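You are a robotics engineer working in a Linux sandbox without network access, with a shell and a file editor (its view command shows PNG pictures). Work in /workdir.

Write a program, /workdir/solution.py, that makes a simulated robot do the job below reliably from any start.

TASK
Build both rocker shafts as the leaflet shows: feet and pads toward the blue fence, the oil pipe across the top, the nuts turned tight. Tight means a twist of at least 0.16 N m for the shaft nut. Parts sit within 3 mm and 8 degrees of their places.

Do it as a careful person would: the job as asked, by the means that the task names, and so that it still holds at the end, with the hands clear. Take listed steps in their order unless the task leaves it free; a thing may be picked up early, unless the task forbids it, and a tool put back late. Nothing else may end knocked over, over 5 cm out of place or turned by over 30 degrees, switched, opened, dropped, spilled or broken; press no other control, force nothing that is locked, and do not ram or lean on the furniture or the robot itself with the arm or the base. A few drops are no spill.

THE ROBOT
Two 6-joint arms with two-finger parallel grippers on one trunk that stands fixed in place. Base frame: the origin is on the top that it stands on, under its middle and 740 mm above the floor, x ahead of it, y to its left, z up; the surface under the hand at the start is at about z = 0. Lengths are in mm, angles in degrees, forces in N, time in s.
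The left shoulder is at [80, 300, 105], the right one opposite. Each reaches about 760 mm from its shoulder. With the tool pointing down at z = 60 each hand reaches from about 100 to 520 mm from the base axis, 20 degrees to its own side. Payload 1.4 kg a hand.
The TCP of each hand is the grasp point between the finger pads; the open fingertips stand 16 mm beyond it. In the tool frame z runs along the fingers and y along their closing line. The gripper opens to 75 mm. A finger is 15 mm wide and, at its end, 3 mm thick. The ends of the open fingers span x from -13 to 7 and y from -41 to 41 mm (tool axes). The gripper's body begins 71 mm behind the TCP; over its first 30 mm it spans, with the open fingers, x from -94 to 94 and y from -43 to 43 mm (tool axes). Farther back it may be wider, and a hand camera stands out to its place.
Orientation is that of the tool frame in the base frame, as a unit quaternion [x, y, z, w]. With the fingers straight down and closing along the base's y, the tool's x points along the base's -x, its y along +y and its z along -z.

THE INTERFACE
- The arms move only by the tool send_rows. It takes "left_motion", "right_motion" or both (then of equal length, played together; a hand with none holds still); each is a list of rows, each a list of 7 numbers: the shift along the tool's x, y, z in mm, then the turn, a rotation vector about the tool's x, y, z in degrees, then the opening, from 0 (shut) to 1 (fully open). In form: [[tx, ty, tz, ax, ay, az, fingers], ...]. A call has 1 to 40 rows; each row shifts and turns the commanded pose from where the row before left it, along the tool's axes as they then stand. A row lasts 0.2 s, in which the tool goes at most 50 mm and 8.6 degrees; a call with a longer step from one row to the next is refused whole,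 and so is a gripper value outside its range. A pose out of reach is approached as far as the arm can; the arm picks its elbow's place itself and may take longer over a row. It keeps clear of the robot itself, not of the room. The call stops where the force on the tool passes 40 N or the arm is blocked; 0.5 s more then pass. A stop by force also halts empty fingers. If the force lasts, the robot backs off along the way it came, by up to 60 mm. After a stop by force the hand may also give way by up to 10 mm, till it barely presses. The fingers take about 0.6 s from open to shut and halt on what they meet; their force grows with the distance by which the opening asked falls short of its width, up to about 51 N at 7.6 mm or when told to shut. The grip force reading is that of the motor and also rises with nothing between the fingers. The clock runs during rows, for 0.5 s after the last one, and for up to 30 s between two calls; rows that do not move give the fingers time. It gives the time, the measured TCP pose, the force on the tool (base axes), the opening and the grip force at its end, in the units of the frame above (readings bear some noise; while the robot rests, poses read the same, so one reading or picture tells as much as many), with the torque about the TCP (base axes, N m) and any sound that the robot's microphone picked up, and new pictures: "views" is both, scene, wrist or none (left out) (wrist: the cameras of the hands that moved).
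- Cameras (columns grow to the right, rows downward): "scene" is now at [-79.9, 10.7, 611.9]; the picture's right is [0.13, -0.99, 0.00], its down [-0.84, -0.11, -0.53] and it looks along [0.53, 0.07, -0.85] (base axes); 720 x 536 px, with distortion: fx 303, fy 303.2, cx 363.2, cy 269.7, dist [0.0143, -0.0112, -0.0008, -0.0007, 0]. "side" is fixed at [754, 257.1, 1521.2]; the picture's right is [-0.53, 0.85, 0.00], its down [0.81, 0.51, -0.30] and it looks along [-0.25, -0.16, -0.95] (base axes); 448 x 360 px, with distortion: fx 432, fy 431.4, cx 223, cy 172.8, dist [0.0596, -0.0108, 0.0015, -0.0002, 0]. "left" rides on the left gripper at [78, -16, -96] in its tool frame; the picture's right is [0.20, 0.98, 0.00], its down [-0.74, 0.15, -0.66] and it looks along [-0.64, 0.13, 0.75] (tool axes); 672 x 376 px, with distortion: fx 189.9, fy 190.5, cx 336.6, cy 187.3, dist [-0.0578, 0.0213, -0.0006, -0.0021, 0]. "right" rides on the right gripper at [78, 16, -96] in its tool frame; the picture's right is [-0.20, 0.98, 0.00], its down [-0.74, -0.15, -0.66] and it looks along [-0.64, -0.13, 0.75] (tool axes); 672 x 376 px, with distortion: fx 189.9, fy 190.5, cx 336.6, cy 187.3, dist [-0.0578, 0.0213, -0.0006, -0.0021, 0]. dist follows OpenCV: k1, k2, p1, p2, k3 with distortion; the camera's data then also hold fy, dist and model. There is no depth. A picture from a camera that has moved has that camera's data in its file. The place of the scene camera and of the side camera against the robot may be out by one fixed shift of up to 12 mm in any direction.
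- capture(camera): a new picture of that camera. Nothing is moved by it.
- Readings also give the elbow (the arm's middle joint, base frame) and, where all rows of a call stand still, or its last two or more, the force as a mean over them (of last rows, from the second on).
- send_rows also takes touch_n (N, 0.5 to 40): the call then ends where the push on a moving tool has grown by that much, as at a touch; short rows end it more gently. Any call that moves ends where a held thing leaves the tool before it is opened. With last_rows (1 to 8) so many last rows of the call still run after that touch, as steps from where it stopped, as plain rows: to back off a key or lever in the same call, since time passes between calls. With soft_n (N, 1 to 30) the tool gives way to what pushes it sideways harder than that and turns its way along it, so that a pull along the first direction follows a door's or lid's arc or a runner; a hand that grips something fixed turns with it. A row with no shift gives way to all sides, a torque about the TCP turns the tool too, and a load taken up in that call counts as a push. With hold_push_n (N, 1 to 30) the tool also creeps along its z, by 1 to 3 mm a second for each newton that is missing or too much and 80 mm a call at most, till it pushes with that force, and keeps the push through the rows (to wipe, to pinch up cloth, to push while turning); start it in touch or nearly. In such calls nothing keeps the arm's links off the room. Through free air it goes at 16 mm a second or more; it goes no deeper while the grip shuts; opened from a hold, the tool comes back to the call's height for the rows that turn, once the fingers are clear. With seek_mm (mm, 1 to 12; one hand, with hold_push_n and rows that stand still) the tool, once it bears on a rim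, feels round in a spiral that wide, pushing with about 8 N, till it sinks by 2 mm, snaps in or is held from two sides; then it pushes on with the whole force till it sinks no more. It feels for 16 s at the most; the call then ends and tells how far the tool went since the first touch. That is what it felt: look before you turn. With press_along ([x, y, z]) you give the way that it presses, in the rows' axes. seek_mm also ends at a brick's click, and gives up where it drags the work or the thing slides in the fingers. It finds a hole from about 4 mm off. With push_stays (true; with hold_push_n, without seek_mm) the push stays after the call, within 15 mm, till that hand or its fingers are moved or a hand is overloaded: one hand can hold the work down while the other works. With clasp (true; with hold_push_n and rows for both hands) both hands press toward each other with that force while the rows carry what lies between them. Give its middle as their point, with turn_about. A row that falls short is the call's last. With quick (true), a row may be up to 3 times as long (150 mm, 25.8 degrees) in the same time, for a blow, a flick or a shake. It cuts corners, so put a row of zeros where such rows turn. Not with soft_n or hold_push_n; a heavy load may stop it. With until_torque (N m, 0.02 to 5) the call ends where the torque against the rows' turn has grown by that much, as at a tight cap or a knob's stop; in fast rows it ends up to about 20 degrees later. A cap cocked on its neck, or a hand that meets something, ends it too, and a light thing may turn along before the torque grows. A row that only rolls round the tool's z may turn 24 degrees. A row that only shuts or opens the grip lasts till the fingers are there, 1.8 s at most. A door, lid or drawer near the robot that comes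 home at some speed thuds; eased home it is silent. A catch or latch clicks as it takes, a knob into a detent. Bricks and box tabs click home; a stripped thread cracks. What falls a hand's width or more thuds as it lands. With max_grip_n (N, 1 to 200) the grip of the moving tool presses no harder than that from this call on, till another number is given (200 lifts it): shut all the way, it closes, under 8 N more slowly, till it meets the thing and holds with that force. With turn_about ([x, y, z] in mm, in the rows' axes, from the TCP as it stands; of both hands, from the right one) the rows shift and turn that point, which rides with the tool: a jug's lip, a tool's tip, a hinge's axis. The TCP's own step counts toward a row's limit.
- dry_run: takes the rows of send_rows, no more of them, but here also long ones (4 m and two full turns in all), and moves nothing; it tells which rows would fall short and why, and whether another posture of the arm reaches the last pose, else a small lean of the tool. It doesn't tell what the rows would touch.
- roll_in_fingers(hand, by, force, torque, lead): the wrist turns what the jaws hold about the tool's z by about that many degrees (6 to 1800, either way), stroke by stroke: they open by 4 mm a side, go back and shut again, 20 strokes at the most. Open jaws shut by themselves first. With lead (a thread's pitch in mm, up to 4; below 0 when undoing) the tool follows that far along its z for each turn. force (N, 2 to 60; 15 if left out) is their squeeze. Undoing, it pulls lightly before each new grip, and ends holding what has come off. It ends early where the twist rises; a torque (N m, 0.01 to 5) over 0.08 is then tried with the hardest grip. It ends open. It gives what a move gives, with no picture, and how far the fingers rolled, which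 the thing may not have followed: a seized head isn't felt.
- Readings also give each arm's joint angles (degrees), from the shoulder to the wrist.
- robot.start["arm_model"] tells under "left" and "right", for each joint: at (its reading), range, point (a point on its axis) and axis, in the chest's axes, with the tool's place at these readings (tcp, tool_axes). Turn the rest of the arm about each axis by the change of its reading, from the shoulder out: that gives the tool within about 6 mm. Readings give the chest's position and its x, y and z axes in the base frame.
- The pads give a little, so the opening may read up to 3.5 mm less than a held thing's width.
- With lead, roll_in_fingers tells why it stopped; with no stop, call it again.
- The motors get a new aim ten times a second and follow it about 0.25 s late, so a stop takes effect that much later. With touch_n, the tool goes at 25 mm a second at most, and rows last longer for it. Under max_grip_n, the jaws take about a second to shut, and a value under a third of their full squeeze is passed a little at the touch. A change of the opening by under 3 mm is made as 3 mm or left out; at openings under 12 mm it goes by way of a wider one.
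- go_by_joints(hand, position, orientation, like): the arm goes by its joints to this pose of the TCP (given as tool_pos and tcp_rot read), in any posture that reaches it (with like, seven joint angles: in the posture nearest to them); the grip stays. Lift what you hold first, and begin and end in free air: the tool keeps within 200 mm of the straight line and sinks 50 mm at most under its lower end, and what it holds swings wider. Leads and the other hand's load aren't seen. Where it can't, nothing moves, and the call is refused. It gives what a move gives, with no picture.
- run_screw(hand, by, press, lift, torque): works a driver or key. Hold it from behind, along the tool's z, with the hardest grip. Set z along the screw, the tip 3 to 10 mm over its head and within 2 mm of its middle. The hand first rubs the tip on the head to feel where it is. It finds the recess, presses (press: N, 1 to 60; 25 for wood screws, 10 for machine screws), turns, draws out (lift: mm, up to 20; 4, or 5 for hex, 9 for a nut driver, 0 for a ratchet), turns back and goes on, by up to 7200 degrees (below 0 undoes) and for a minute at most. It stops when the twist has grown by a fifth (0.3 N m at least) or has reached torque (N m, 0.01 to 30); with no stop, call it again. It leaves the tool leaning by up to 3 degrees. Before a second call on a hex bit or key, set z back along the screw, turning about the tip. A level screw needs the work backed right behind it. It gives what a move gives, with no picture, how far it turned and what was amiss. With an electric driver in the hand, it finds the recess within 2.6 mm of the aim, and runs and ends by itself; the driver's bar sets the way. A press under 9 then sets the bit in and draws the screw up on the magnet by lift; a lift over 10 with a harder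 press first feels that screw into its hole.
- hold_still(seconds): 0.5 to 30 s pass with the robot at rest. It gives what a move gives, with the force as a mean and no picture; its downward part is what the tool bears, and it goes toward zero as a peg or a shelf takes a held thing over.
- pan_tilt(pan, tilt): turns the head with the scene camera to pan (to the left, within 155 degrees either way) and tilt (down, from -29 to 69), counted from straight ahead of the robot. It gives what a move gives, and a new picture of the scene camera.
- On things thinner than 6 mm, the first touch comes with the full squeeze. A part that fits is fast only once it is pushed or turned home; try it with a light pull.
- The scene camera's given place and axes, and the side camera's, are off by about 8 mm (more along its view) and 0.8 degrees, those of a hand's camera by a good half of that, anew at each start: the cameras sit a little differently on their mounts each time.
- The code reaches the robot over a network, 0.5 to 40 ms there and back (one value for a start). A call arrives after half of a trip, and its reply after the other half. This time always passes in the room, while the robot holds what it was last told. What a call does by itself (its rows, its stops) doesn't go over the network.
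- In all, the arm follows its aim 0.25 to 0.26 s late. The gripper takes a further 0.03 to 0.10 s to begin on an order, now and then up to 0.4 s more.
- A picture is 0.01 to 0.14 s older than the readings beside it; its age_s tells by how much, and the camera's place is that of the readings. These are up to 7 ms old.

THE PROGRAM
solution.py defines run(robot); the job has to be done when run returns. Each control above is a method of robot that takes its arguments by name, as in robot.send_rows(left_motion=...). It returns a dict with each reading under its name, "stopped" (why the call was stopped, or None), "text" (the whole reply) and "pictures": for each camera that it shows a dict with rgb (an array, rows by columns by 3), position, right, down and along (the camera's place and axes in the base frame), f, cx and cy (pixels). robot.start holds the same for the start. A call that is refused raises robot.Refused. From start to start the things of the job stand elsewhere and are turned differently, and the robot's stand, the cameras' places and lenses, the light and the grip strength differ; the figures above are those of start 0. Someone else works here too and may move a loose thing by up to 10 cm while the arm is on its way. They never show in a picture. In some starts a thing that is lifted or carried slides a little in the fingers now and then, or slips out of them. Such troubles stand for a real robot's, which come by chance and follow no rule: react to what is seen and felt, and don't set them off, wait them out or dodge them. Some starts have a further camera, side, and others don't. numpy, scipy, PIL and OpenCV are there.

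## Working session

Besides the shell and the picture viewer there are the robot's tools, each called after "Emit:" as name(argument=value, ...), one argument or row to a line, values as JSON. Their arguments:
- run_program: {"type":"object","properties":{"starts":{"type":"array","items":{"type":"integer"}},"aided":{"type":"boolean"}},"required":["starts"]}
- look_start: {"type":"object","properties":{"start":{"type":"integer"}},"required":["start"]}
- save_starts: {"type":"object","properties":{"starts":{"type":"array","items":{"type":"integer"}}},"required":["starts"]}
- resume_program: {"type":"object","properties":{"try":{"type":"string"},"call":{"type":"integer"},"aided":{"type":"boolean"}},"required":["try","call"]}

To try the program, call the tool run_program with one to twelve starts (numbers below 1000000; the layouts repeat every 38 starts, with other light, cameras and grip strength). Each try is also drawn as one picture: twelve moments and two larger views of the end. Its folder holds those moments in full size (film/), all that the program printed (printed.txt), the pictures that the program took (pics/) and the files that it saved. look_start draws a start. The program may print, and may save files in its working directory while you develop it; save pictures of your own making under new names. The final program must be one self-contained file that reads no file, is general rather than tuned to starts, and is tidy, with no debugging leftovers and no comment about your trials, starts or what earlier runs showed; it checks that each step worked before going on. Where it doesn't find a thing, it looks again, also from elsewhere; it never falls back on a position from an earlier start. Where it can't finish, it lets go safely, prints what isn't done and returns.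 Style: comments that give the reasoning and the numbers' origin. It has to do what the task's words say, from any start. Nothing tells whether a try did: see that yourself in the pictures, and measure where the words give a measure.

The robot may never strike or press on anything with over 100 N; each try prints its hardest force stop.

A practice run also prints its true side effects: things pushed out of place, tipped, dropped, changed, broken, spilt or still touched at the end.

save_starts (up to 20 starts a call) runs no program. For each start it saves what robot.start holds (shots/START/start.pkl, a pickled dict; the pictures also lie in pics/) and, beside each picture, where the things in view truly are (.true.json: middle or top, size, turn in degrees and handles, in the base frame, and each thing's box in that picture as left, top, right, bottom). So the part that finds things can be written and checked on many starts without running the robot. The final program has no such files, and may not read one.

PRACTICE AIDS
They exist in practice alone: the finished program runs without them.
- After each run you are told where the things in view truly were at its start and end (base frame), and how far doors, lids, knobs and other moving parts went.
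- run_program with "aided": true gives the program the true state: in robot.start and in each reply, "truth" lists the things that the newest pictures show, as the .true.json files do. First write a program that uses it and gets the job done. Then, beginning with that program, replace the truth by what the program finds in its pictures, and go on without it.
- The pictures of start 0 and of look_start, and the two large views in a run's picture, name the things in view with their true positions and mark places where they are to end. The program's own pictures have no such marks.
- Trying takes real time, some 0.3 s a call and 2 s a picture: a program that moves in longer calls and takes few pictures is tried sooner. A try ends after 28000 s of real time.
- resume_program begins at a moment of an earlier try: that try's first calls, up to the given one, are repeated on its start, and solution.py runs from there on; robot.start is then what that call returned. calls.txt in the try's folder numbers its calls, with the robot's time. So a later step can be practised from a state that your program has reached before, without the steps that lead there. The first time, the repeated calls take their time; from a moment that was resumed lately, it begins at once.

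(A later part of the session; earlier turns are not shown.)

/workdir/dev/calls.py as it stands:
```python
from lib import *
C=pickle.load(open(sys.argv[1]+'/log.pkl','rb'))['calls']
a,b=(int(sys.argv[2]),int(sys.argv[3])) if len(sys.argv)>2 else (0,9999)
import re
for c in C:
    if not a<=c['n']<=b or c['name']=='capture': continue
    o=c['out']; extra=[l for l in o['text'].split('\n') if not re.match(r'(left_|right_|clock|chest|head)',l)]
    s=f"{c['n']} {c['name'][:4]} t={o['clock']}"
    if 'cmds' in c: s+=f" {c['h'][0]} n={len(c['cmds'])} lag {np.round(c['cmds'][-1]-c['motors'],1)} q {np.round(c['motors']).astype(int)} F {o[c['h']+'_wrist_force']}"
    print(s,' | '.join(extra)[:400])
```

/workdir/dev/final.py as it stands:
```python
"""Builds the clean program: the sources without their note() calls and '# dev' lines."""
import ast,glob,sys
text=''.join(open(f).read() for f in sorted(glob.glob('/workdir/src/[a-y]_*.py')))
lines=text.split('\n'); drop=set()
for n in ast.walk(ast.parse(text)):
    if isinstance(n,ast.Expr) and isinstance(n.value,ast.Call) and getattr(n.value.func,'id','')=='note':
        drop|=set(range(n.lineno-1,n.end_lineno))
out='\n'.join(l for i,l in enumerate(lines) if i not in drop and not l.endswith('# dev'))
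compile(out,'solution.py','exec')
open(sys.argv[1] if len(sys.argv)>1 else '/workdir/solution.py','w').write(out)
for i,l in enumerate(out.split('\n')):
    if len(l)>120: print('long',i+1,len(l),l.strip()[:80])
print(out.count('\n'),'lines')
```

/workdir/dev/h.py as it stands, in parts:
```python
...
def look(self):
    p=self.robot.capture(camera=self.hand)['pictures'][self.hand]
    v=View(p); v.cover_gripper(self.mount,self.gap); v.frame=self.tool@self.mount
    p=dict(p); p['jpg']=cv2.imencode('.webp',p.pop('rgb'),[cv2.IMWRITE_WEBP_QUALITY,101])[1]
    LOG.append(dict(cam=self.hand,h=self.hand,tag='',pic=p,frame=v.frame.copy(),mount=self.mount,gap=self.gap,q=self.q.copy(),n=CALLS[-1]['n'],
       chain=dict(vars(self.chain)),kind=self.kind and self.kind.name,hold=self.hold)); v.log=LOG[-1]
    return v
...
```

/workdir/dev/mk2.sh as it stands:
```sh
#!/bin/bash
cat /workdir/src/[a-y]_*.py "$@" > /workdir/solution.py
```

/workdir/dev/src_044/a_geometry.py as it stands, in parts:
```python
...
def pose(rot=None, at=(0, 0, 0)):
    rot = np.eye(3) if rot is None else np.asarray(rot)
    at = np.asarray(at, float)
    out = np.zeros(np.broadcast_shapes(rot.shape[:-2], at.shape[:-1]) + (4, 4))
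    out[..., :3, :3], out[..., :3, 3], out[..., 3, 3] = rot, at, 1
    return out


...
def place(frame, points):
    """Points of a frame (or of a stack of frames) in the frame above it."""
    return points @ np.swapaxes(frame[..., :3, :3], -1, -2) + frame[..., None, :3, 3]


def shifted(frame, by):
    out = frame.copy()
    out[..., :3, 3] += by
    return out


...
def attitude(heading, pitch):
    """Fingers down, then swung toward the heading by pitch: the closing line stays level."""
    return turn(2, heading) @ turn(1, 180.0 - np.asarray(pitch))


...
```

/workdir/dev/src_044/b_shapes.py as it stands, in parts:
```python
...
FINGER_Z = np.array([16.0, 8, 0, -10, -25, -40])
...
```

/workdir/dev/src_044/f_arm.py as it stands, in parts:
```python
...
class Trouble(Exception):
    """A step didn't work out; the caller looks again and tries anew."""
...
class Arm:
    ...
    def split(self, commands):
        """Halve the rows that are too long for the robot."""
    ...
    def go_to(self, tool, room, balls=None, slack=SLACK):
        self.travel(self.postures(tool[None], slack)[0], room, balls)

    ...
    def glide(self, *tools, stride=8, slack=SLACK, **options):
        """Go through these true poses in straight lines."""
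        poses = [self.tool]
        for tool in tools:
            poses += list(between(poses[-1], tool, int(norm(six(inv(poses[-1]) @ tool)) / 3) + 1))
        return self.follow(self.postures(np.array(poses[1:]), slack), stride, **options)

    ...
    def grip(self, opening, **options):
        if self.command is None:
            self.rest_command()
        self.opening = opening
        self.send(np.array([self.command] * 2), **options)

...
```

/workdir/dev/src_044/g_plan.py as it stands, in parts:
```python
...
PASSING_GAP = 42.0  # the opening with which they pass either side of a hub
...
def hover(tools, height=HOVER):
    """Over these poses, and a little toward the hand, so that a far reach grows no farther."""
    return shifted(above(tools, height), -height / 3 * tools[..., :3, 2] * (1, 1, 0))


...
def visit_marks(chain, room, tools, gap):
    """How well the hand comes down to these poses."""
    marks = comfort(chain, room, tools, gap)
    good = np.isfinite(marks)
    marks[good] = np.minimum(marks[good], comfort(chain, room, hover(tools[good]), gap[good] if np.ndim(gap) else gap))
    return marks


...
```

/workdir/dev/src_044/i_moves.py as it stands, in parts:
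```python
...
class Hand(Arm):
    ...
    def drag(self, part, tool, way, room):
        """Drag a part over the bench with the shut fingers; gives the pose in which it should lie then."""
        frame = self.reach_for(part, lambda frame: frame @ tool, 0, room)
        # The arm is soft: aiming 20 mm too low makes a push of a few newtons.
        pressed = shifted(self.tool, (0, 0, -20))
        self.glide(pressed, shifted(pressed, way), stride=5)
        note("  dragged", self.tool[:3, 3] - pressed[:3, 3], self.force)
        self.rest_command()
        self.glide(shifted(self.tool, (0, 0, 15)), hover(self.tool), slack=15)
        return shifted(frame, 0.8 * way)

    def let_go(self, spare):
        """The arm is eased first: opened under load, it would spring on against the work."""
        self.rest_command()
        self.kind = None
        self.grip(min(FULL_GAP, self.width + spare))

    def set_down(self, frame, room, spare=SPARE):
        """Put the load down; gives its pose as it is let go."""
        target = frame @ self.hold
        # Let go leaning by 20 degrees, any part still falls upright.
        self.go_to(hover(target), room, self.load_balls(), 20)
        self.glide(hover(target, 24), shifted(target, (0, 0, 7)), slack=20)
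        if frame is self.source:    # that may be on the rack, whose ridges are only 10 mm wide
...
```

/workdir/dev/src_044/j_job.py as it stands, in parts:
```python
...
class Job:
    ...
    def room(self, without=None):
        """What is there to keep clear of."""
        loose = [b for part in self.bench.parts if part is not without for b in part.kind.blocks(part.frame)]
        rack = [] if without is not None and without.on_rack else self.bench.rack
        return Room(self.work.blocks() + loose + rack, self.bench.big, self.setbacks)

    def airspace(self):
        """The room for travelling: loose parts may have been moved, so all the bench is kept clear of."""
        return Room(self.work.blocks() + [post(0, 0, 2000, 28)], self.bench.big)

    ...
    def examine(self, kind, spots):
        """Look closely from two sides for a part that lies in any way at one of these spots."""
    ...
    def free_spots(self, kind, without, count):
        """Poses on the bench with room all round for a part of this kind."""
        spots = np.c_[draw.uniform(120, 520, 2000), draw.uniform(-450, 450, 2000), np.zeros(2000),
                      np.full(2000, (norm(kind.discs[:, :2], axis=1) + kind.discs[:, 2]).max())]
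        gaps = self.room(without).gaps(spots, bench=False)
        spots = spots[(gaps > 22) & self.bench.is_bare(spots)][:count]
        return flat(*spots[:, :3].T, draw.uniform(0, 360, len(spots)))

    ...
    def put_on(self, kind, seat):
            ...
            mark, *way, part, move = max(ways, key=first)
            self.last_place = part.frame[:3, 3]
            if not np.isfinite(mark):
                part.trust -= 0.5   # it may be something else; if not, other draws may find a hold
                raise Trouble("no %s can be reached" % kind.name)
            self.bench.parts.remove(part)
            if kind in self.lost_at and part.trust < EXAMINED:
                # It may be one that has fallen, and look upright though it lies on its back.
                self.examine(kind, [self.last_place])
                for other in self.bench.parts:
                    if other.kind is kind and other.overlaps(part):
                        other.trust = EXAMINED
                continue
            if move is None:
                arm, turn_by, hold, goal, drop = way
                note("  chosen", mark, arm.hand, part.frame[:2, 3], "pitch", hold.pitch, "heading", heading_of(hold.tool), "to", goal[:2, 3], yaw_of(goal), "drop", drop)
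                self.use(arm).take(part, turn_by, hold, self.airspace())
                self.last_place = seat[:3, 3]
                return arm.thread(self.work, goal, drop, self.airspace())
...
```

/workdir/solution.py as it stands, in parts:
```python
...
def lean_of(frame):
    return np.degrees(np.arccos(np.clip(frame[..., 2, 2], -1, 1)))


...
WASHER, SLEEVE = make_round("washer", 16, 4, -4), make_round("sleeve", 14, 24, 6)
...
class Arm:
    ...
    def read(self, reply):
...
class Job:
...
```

```bash
cd /workdir; cat src/a_geometry.py
```

```text
"""Builds the two rocker shafts as the leaflet shows, and turns their nuts tight.

The arms are soft and their readings are out by some millimetres and degrees, while the bores have
half a millimetre of play. So the fixture serves as the measure of all things:

1. The head camera finds the fixture. Each hand camera then looks at it from several postures, which
   tells where that arm truly is; later pictures of the fixture keep this up to date.
2. The parts are found by their colours, and known for sure by fitting their edges to close pictures.
3. For each step of the leaflet, the arm and the hold that suit both the bench and the shaft are
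   chosen. A part that lies badly is first moved to a better place. It is looked at on the way to it,
   in the fingers and over the shaft, is swept onto the shaft, and is looked at again on its seat.
4. The nuts are run down in strokes and turned till the wrist reads well over the twist asked for.

A step that fails raises Trouble: the hand gets clear, the bench is looked at anew, and the step is
tried again.
"""
from collections import Counter
from contextlib import suppress
from copy import copy
from itertools import product
from operator import itemgetter

import cv2
import numpy as np
from scipy.sparse.csgraph import dijkstra
from scipy.spatial.transform import Rotation

# ----------------------------------------------------------------------------
# Geometry. Poses are 4 x 4 matrices; lengths are in mm and angles in degrees.
# ----------------------------------------------------------------------------
inv = np.linalg.inv
norm = np.linalg.norm
draw = np.random.default_rng(0)


def pose(rot=None, at=(0, 0, 0)):
    rot = np.eye(3) if rot is None else np.asarray(rot)
    at = np.asarray(at, float)
    out = np.zeros(np.broadcast_shapes(rot.shape[:-2], at.shape[:-1]) + (4, 4))
    out[..., :3, :3], out[..., :3, 3], out[..., 3, 3] = rot, at, 1
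    return out


def turn(axis, angle):
    """Rotation(s) about the axis 0, 1 or 2."""
    a = np.radians(angle)
    i, j = (axis + 1) % 3, (axis + 2) % 3
    out = np.zeros(np.shape(a) + (3, 3))
    out[..., axis, axis] = 1
    out[..., i, i] = out[..., j, j] = np.cos(a)
    out[..., j, i], out[..., i, j] = np.sin(a), -np.sin(a)
    return out


def flat(x, y, z=0.0, yaw=0.0):
    """The pose of something that lies level."""
    return pose(turn(2, yaw), np.stack(np.broadcast_arrays(x, y, z), -1))


def nudge(v):
    """The pose of a shift v[:3] and a rotation vector v[3:]."""
    v = np.asarray(v, float)
    return pose(Rotation.from_rotvec(v[..., 3:], degrees=True).as_matrix(), v[..., :3])


def rotvec(rot):
    return Rotation.from_matrix(rot).as_rotvec(degrees=True)


def six(frame):
    """The inverse of nudge."""
    return np.concatenate([frame[..., :3, 3], rotvec(frame[..., :3, :3])], -1)


def place(frame, points):
    """Points of a frame (or of a stack of frames) in the frame above it."""
    return points @ np.swapaxes(frame[..., :3, :3], -1, -2) + frame[..., None, :3, 3]


def shifted(frame, by):
    out = frame.copy()
    out[..., :3, 3] += by
    return out


def slid(frame, x, y, yaw):
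    """The frame, shifted over the bench and turned about the upright through its origin."""
    spot = pose(at=frame[:3, 3])
    return spot @ flat(x, y, 0, yaw) @ inv(spot) @ frame


def lowest(frames, balls):
    """The height of the lowest of a frame's balls (x, y, z, radius)."""
    return (frames[..., 2, :3] @ balls[:, :3].T - balls[:, 3]).min(-1) + frames[..., 2, 3]


def yaw_of(frame):
    return np.degrees(np.arctan2(frame[..., 1, 0] - frame[..., 0, 1],
                                 frame[..., 0, 0] + frame[..., 1, 1]))


def lean_of(frame):
    return np.degrees(np.arccos(np.clip(frame[..., 2, 2], -1, 1)))


def wrap(angle, period=360.0):
    return (angle + period / 2) % period - period / 2


def attitude(heading, pitch):
    """Fingers down, then swung toward the heading by pitch: the closing line stays level."""
    return turn(2, heading) @ turn(1, 180.0 - np.asarray(pitch))


def heading_of(tool):
    """The way that the hand faces; the closing line lies across it."""
    return np.degrees(np.arctan2(-tool[..., 0, 1], tool[..., 1, 1]))


def between(a, b, steps):
    """Poses on the straight way from a (left out) to b."""
    t = np.arange(1, steps + 1)[:, None] / steps
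    swing = Rotation.from_rotvec(t * rotvec(a[:3, :3].T @ b[:3, :3]), degrees=True)
    return pose(a[:3, :3] @ swing.as_matrix(), a[:3, 3] + t * (b[:3, 3] - a[:3, 3]))


# ----------------------------------------------------------------------------
# The arm's kinematics, with the lengths that robot.start["arm_model"] gives.
# Joints: base yaw, shoulder, elbow, wrist pitch, wrist yaw, roll; the same signs for both arms.
# ----------------------------------------------------------------------------
SIDE = {"left": 1, "right": -1}
OTHER = {"left": "right", "right": "left"}
BASE = {hand: np.array([60.0, 300.0 * side, 0.0]) for hand, side in SIDE.items()}
SHOULDER = (20.0, 105.0)            # out from the base axis, and up
UPPER_ARM, FOREARM, WRIST = 264.0, 252.2, 74.0
FOREARM_CRANK = 13.76               # the forearm's line against the elbow's reading
TCP_FROM_WRIST = np.array([43.95, 0.0, 166.3])   # the fingers stand off the roll axis
JOINT_LOW = np.array([-148.0, -88, 2, -88, -88, -118])
JOINT_HIGH = np.array([148.0, 118, 175, 88, 88, 118])


def links(hand, q):
    """The shoulder, elbow and wrist points and the tool's pose for joint angles q[..., 6]."""
    q = np.asarray(q, float)
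    yaw = turn(2, q[..., 0])

    def along(angle, length):
        return (yaw @ turn(1, angle))[..., 2] * length

    shoulder = BASE[hand] + yaw @ np.array([SHOULDER[0], 0, SHOULDER[1]])
    elbow = shoulder + along(q[..., 1], UPPER_ARM)
    wrist = elbow + along(q[..., 1] + q[..., 2] - FOREARM_CRANK, FOREARM)
    pitch = q[..., 1:4].sum(-1)
    pivot = wrist + along(pitch, WRIST)
    rot = yaw @ turn(1, pitch) @ turn(0, q[..., 4]) @ turn(2, q[..., 5])
    return shoulder, elbow, wrist, pivot, pose(rot, pivot + rot @ TCP_FROM_WRIST)


def forward(hand, q):
    return links(hand, q)[-1]


def inverse(hand, tool):
    """Joint angles for tool poses; out of reach the elbow comes out stretched."""
    rot = tool[..., :3, :3]
    pivot = tool[..., :3, 3] - rot @ TCP_FROM_WRIST - BASE[hand]
    yaw = np.degrees(np.arctan2(pivot[..., 1], pivot[..., 0]))
    local = turn(2, -yaw) @ rot
    pitch = np.degrees(np.arctan2(local[..., 0, 2], local[..., 2, 2])) % 360
    side = -np.degrees(np.arcsin(np.clip(local[..., 1, 2], -1, 1)))
    roll = np.degrees(np.arctan2(local[..., 1, 0], local[..., 1, 1]))
    radius = np.hypot(pivot[..., 0], pivot[..., 1])
    out = radius - SHOULDER[0] - WRIST * np.sin(np.radians(pitch))
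    up = pivot[..., 2] - SHOULDER[1] - WRIST * np.cos(np.radians(pitch))
    cosine = (out ** 2 + up ** 2 - UPPER_ARM ** 2 - FOREARM ** 2) / (2 * UPPER_ARM * FOREARM)
    bend = np.arccos(np.clip(cosine, -1, 1))
    lean = np.degrees(np.arctan2(out, up)
                      - np.arctan2(FOREARM * np.sin(bend), UPPER_ARM + FOREARM * np.cos(bend)))
    elbow = np.degrees(bend) + FOREARM_CRANK
    return np.stack([yaw, lean, elbow, pitch - lean - elbow, side, roll], -1)


def leeway(q):
    """How many degrees the joints keep from the nearest limit."""
    angles = np.radians([q[..., 1], q[..., 1] + q[..., 2] - FOREARM_CRANK, q[..., 1:4].sum(-1)])
    radius = SHOULDER[0] + np.tensordot([UPPER_ARM, FOREARM, WRIST], np.sin(angles), 1)
    # A stretched elbow and a wrist over the base axis are singular, so they count as limits. So does
    # the fold of elbow and wrist from which dry_run tells that the arm would meet itself.
    return np.min([np.minimum(q - JOINT_LOW, JOINT_HIGH - q).min(-1), q[..., 2] - FOREARM_CRANK - 12,
                   (radius - 50) / 4, 167 - q[..., 2] - q[..., 3] / 2], 0)


def gravity_levers(hand, q):
    """What gravity does at each joint, from rough link weights (in kg m)."""
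    q = np.asarray(q, float)
    shoulder, elbow, wrist, pivot, tool = links(hand, q)
    yaw = turn(2, q[..., 0])
    across = yaw[..., 1]
    grip = pivot + tool[..., :3, :3] @ np.array([5.0, 0, 70])
    masses = [(1.4, (shoulder + elbow) / 2), (1.0, (elbow + wrist) / 2), (0.4, wrist),
              (0.4, pivot), (0.7, grip)]
    joints = [(shoulder, across, 0), (elbow, across, 1), (wrist, across, 3),
              (pivot, (yaw @ turn(1, q[..., 1:4].sum(-1)))[..., 0], 4), (pivot, tool[..., :3, 2], 4)]
    out = [sum(m * (np.cross(at - point, [0, 0, -1]) * axis).sum(-1) for m, at in masses[first:])
           for point, axis, first in joints]
    return np.stack([0 * out[0]] + out, -1) / 1000


# Roughly how many mm the fingertips travel for a degree of each joint.
JOINT_TRAVEL = np.array([7.0, 8, 7, 4.5, 3.2, 1.5])


class Chain:
    """Where an arm truly is for given joint readings: a Kalman filter fed by its own camera.

    The state is the base's error (6), the joints' offsets (6), their give under gravity (6), a
    shift of the tool (3) and a local rest (6) that fades as the arm moves on. The spreads are
    those of fits to many views of the fixture; the wrist's offsets are by far the largest.
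    """
    SPREAD = np.array([12, 12, 6, 0.6, 0.6, 2, 0.1, 0.3, 0.3, 3, 2, 4, 0.01, 0.2, 0.2, 2, 2, 2,
                       2, 1, 4, 0.6, 0.6, 0.6, 0.15, 0.15, 0.15])
    GIVE = np.array([0, 0.35, 0.2, 3, 4, 0])     # degrees per kg m
    LOCAL = slice(21, 27)

    def __init__(self, hand):
        self.hand = hand
        self.state, self.covariance = np.zeros(len(self.SPREAD)), np.diag(self.SPREAD ** 2)

    def parts(self, q, state):
        """The base's correction, the joints' errors and the tool's correction."""
        base = pose(at=BASE[self.hand]) @ nudge(state[..., :6]) @ pose(at=-BASE[self.hand])
        errors = state[..., 6:12] + (self.GIVE + state[..., 12:18]) * gravity_levers(self.hand, q)
        return base, errors, pose(at=state[..., 18:21]) @ nudge(state[..., self.LOCAL])

    def links(self, q):
        """The links in the arm's own frame, and that frame."""
        base, errors, tip = self.parts(q, self.state)
        *points, tool = links(self.hand, q + errors)
        return (*points, tool @ tip, base)

    def tool(self, q, state=None):
        base, errors, tip = self.parts(q, self.state if state is None else state)
        return base @ forward(self.hand, q + errors) @ tip

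    def solve(self, tool):
        """The joint readings that bring the tool to these poses."""
        base, _, tip = self.parts(np.zeros(6), self.state)
        true = inverse(self.hand, inv(base) @ tool @ inv(tip))
        return true - self.parts(true - self.state[6:12], self.state)[1]

    def slopes(self, q):
        return six(inv(self.tool(q)) @ self.tool(q, self.state + 0.01 * np.eye(len(self.state)))).T / 0.01

    def doubt(self, q):
        """The covariance of the tool's pose, as a nudge."""
        slopes = self.slopes(q)
        return slopes @ self.covariance @ slopes.T

    def learn(self, q, found, covariance):
        """Take in a picture's verdict: the tool's nudge and the covariance that is left of doubt."""
        doubt = self.doubt(q)
        gain = self.covariance @ self.slopes(q).T @ inv(doubt)
        self.state = self.state + gain @ found
        self.covariance = self.covariance - gain @ (doubt - covariance) @ gain.T

    def moved(self, distance):
        keep = np.ones(len(self.state))
        keep[self.LOCAL] = np.exp(-distance / 200)
        self.state = self.state * keep
        self.covariance = (self.covariance * np.outer(keep, keep)
                           + np.diag((1 - keep ** 2) * self.SPREAD ** 2))
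```

```bash
cd /workdir/dev; python - <<'EOF'
import glob,re,os
fs=sorted((int(os.path.basename(f).split('_')[0]),os.path.basename(f)) for f in glob.glob('/workdir/runs/044_start513/pics/*.png'))
fs=[f for f in fs if f[0]>0]
L=[l.split() for l in open('/workdir/runs/044_start513/calls.txt')]
C=[l for l in L if l[-1] in('capture','pan_tilt')]
print(len(fs),len(C))
for f,c in zip(fs,C):
    if 495<f[0]<545: print(f,c)
EOF
sed -n 478,506p ../runs/044_start513/calls.txt | tr '\n' ';'
```

```text
419 419
(497, '497_left.png') ['449', '1285.3', 's', 'capture']
(501, '501_left.png') ['453', '1290.1', 's', 'capture']
(509, '509_left.png') ['461', '1306.5', 's', 'capture']
(515, '515_right.png') ['467', '1339.2', 's', 'capture']
(517, '517_right.png') ['469', '1341.8', 's', 'capture']
(523, '523_right.png') ['474', '1357.8', 's', 'capture']
(525, '525_right.png') ['476', '1365.7', 's', 'capture']
(527, '527_right.png') ['478', '1377.8', 's', 'capture']
(529, '529_right.png') ['480', '1385.1', 's', 'capture']
(531, '531_right.png') ['482', '1389.5', 's', 'capture']
(536, '536_left.png') ['487', '1409.3', 's', 'capture']
(538, '538_left.png') ['489', '1415.8', 's', 'capture']
(540, '540_left.png') ['491', '1423.4', 's', 'capture']
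(542, '542_left.png') ['493', '1428.1', 's', 'capture']
478 1377.8 s capture;479 1385.1 s send_rows;480 1385.1 s capture;481 1389.5 s send_rows;482 1389.5 s capture;483 1399.9 s send_rows;484 1403.2 s send_rows;485 1404.0 s go_by_joints;486 1409.3 s send_rows;487 1409.3 s capture;488 1415.7 s send_rows;489 1415.8 s capture;490 1423.4 s send_rows;491 1423.4 s capture;492 1428.1 s send_rows;493 1428.1 s capture;494 1436.2 s send_rows;495 1436.2 s capture;496 1445.4 s send_rows;497 1445.4 s capture;498 1451.3 s send_rows;499 1451.4 s capture;500 1456.0 s send_rows;501 1456.0 s capture;502 1466.4 s send_rows;503 1468.5 s send_rows;504 1468.5 s capture;505 1479.3 s send_rows;506 1482.6 s send_rows;
```

```bash
cd /workdir/dev; python calls.py ../runs/045_start513 392 401 | cut -c1-260; sed -n 261,266p ../runs/045_start513/notes.txt | cut -c1-200; grep -n "FINGER_Z\|FINGER_FACE" ../src/*.py | head -5
```

```text
393 send t=926.4 l n=12 lag [ 0.3  1.8 -1.6  1.3  0.7  0.5] q [ 6 65 36 30 26 75] F [-13.0, -2.2, -1.3] left joints allow a turn about the tool's z of: [40.0, -10.0]
394 send t=927.6 l n=3 lag [ 0.2  2.4 -2.8  2.   0.8  0.4] q [ 6 66 35 31 26 75] F [-12.5, -2.8, -0.6] left joints allow a turn about the tool's z of: [40.0, -10.0]
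396 send t=928.9 l n=3 lag [ 0.2  3.3 -1.4  5.2  0.7 -0. ] q [ 6 70 25 33 26 76] F [-8.9, -1.4, 2.7] left joints allow a turn about the tool's z of: [40.0, 0.0]
397 send t=930.2 l n=3 lag [ 0.2  2.7  0.1  6.6  0.3 -1.1] q [ 6 71 27 35 27 76] F [6.4, 0.4, 6.3] left joints allow a turn about the tool's z of: [40.0, 0.0]
398 send t=931.5 l n=3 lag [ 0.   1.7 -3.1  4.4 -0.8 -1. ] q [ 7 67 29 38 27 75] F [-39.1, -5.8, -5.9] left joints allow a turn about the tool's z of: [40.0, 0.0]
399 go_b t=932.3 stops so far: 1, the hardest at 40 N | stopped (left hand): the force on the tool passed its limit at 40 N (the readings are from after the stop); the commanded pose is now the measured one
400 send t=938.7 l n=29 lag [ 0.6 -1.3  0.3  1.1 -0.5  0.3] q [13 44 80 14 32 82] F [8.4, 0.2, 0.0] left joints allow a turn about the tool's z of: [30.0, -200.0] | stops so far: 1, the hardest at 40 N
401 go_b t=939.4 stops so far: 1, the hardest at 40 N
 389 p91    shift 3.08 left [775.4 334.7] lean 0.00 DRAG [-0.5  0.6 -0.7] [-2.3 -6.2 32.1] [-87.   49.3  -0. ]
 392 p92    see exhaust rocker [-0.1  0.1 -0.1  0.   0.   0.   0.1 -0.5 -1.4] 0.81 colour 0.00
 395 p93    see exhaust rocker [ 0.5 -1.2  0.1  0.1  0.1  0.   3.8  0.4 -0.6] 0.74 colour False
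 399 p93  STOP stopped (left hand): the force on the tool passed its limit at 40 N (the readings are from after the stop); the commanded pose is now the measured one
 399 p93    grasp off [ -0.5 -12.9  -5.6   3.    0.3  -1.4]
 400 p93    dragged [-82.   45.    7.4] [8.4 0.2 0. ]
../src/b_shapes.py:125:FINGER_Z = np.array([16.0, 8, 0, -10, -25, -40])
../src/b_shapes.py:128:FINGER_FACE = 5.7
../src/b_shapes.py:132:    outer = np.c_[FINGER_FACE + 0 * FINGER_Z, side * (gap / 2 + FINGER_THICK), FINGER_Z]
../src/b_shapes.py:133:    inner = np.c_[FINGER_BACK, side * (gap / 2 + 0.051 * (16 - FINGER_Z)), FINGER_Z]
../src/b_shapes.py:141:        shape.line((FINGER_FACE, side * gap / 2, 16), outer[0], 3)
```

```bash
cd /workdir/dev; cat px | head -20; grep SNAP ../runs/045_start513/notes.txt | head -12; ./px <<'EOF'
sub('src/i_moves.py','''        self.glide(shifted(self.tool, (0, 0, 15)), hover(self.tool), slack=15)
        return shifted(frame, 0.8 * way)
''','''        self.glide(shifted(self.tool, (0, 0, 15)), hover(self.tool), slack=15)
        self.grip(PASSING_GAP)      # they won't open if the part has come along on them
        return shifted(frame, 0.8 * way)

    def shed(self, spots, room, airspace):
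        """Put down a part that has tipped onto the fingertips like a thimble; gives its place."""
        # The fingers point straight down, and end a little less than a sleeve's height over the bench.
        tools = spots @ pose(attitude(0, 0), (0, 0, FINGER_Z[0] + 20))
        tool = tools[visit_marks(self.chain, room, tools, 0).argmax()]
        self.go_to(hover(tool), airspace)
        self.glide(tool)
        self.grip(0)
        self.glide(hover(tool))
        return tool[:3, 3] * (1, 1, 0)
''')
sub('src/j_job.py','''            self.examine(kind, [self.last_place])
        raise Trouble("the %s can't be got into a good grip" % kind.name)
''','''            if arm.gap < arm.opening / 2:
                self.last_place = arm.shed(self.free_spots(kind, None, 150), self.room(), self.airspace())
            self.examine(kind, [self.last_place])
        raise Trouble("the %s can't be got into a good grip" % kind.name)
''')
EOF
diff -r ../src src_044
```

```text
#!/bin/bash
cd /workdir/dev; export OMP_NUM_THREADS=1; (echo "from ed import *"; cat) | python -
  50 p19  SNAP 50 0 clock [182.4]
  96 p29  SNAP 96 1 clock [298.0]
 139 p39  SNAP 139 2 clock [410.9]
 168 p45  SNAP 168 3 clock [461.2]
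 191 p51  SNAP 191 4 clock [509.0]
 260 p63  SNAP 260 5 clock [648.9]
 291 p69  SNAP 291 6 clock [706.6]
 316 p75  SNAP 316 7 clock [751.7]
 339 p81  SNAP 339 8 clock [797.4]
 389 p91  SNAP 389 9 clock [910.0]
 480 p109 SNAP 480 10 clock [1144.4]
 507 p115 SNAP 507 11 clock [1193.8]
diff -r ../src/i_moves.py src_044/i_moves.py
142d141
<         self.grip(PASSING_GAP)      # they won't open if the part has come along on them
144,154d142
< 
<     def shed(self, spots, room, airspace):
<         """Put down a part that has tipped onto the fingertips like a thimble; gives its place."""
<         # The fingers point straight down, and end a little less than a sleeve's height over the bench.
<         tools = spots @ pose(attitude(0, 0), (0, 0, FINGER_Z[0] + 20))
<         tool = tools[visit_marks(self.chain, room, tools, 0).argmax()]
<         self.go_to(hover(tool), airspace)
<         self.glide(tool)
<         self.grip(0)
<         self.glide(hover(tool))
<         return tool[:3, 3] * (1, 1, 0)
diff -r ../src/j_job.py src_044/j_job.py
407,408d406
<             if arm.gap < arm.opening / 2:
<                 self.last_place = arm.shed(self.free_spots(kind, None, 150), self.room(), self.airspace())
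```

```bash
cd /workdir/dev; cat > e22.py <<'EOF'
RESUME=('045_start513',316)
def _run(robot):
    job=Job(robot)
    o=robot.hold_still(seconds=0.5)
    for a in job.arms.values(): a.motors=None; a.read(o); a.command=None
    arm=job.busy=job.arms['right']; arm.opening=0; arm.kind=None
    print('tool',arm.tool[:3,3],arm.gap); arm.look()
    arm.grip(PASSING_GAP); print('gap',arm.gap); arm.look()
    if arm.gap<arm.opening/2:
        at=arm.shed(job.free_spots(SLEEVE,None,150),job.room(),job.airspace()); print('shed at',at); arm.look()
        job.examine(SLEEVE,[at])
    print([(p.frame[:3,3],lean_of(p.frame)) for p in job.bench.parts if p.kind is SLEEVE])
EOF
./mk2.sh h.py e15.py e22.py; cat e15.py | head -5; tail -5 ../solution.py
```

```text
    arm.grip(PASSING_GAP); print('gap',arm.gap); arm.look()
    if arm.gap<arm.opening/2:
        at=arm.shed(job.free_spots(SLEEVE,None,150),job.room(),job.airspace()); print('shed at',at); arm.look()
        job.examine(SLEEVE,[at])
    print([(p.frame[:3,3],lean_of(p.frame)) for p in job.bench.parts if p.kind is SLEEVE])
```

Emit:
resume_program(
  try="044_start513",
  call=472,
)

```text
start 513: the program ran to its end; ended at 1378 s after 14 calls; force stops 0; side effects: none; picture: runs/046_start513/film.png
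truly, at the start (base frame, mm): shaft pedestal middle [483.0, 23.0, 11.0], turned 76.0 degrees; thrust washer middle [370.0, 16.0, 14.0], turned -135.0 degrees; inlet rocker middle [525.0, 393.0, 8.0], turned -23.0 degrees; spacer sleeve middle [135.0, -54.0, 12.0], turned -63.0 degrees; inlet rocker middle [313.0, 273.0, 8.0], turned 73.0 degrees; thrust washer middle [326.0, -28.0, 14.0], turned -135.0 degrees; shaft pedestal middle [110.0, 108.0, 11.0], turned 177.0 degrees; shaft pedestal middle [426.0, -98.0, 11.0], turned -163.0 degrees; thrust washer middle [282.0, -71.0, 14.0], turned -135.0 degrees; exhaust rocker middle [754.0, 337.0, 8.0], turned -90.0 degrees; spacer sleeve middle [91.0, 9.0, 12.0], turned -78.0 degrees; exhaust rocker middle [579.0, 523.0, 8.0], turned -135.0 degrees; thrust washer middle [238.0, -115.0, 14.0], turned -135.0 degrees; shaft pedestal middle [205.0, 314.0, 11.0], turned 83.0 degrees; oil pipe middle [579.0, 120.0, 12.0], turned -126.0 degrees; shaft nut middle [489.0, 113.0, 8.0], turned -155.0 degrees
truly, at the end (base frame, mm): shaft pedestal middle [390.0, 155.0, 51.0], turned -134.0 degrees; thrust washer middle [477.0, 251.0, 64.0], turned -146.0 degrees; inlet rocker middle [520.0, 390.0, 8.0], turned -7.0 degrees; spacer sleeve middle [477.0, 251.0, 94.0], turned 41.0 degrees; inlet rocker middle [484.0, 256.0, 74.0], turned -135.0 degrees; thrust washer middle [385.0, 159.0, 64.0], turned 150.0 degrees; shaft pedestal middle [110.0, 108.0, 11.0], turned 177.0 degrees; shaft pedestal middle [481.0, 247.0, 51.0], turned -135.0 degrees; thrust washer middle [282.0, -71.0, 14.0], turned -135.0 degrees; exhaust rocker middle [754.0, 337.0, 8.0], turned -90.0 degrees; spacer sleeve middle [322.0, -139.0, 12.0],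 turned -72.0 degrees; exhaust rocker middle [389.0, 162.0, 74.0], turned -135.0 degrees; thrust washer middle [238.0, -115.0, 14.0], turned -135.0 degrees; shaft pedestal middle [205.0, 314.0, 11.0], turned 83.0 degrees; oil pipe middle [579.0, 120.0, 12.0], turned -126.0 degrees; shaft nut middle [489.0, 113.0, 8.0], turned -155.0 degrees
tool [217.9  33.9  79.5] 0.0
gap 10.9
shed at [ 337.4 -138.     0. ]
[(array([ 342. , -134.5,    0. ]), np.float64(0.0)), (array([109.9,  14.3,   0. ]), np.float64(0.0)), (array([ 97.7, -10.3,   0. ]), np.float64(0.0)), (array([140.5, -71.2,   0. ]), np.float64(0.0))]
```

```bash
cd /workdir/dev; python final.py; cp ../solution.py cand_047.py; python -m pyflakes ../solution.py 2>/dev/null; grep -n "note(\|open(\|pickle\|truth" ../solution.py
```

```text
2754 lines
```

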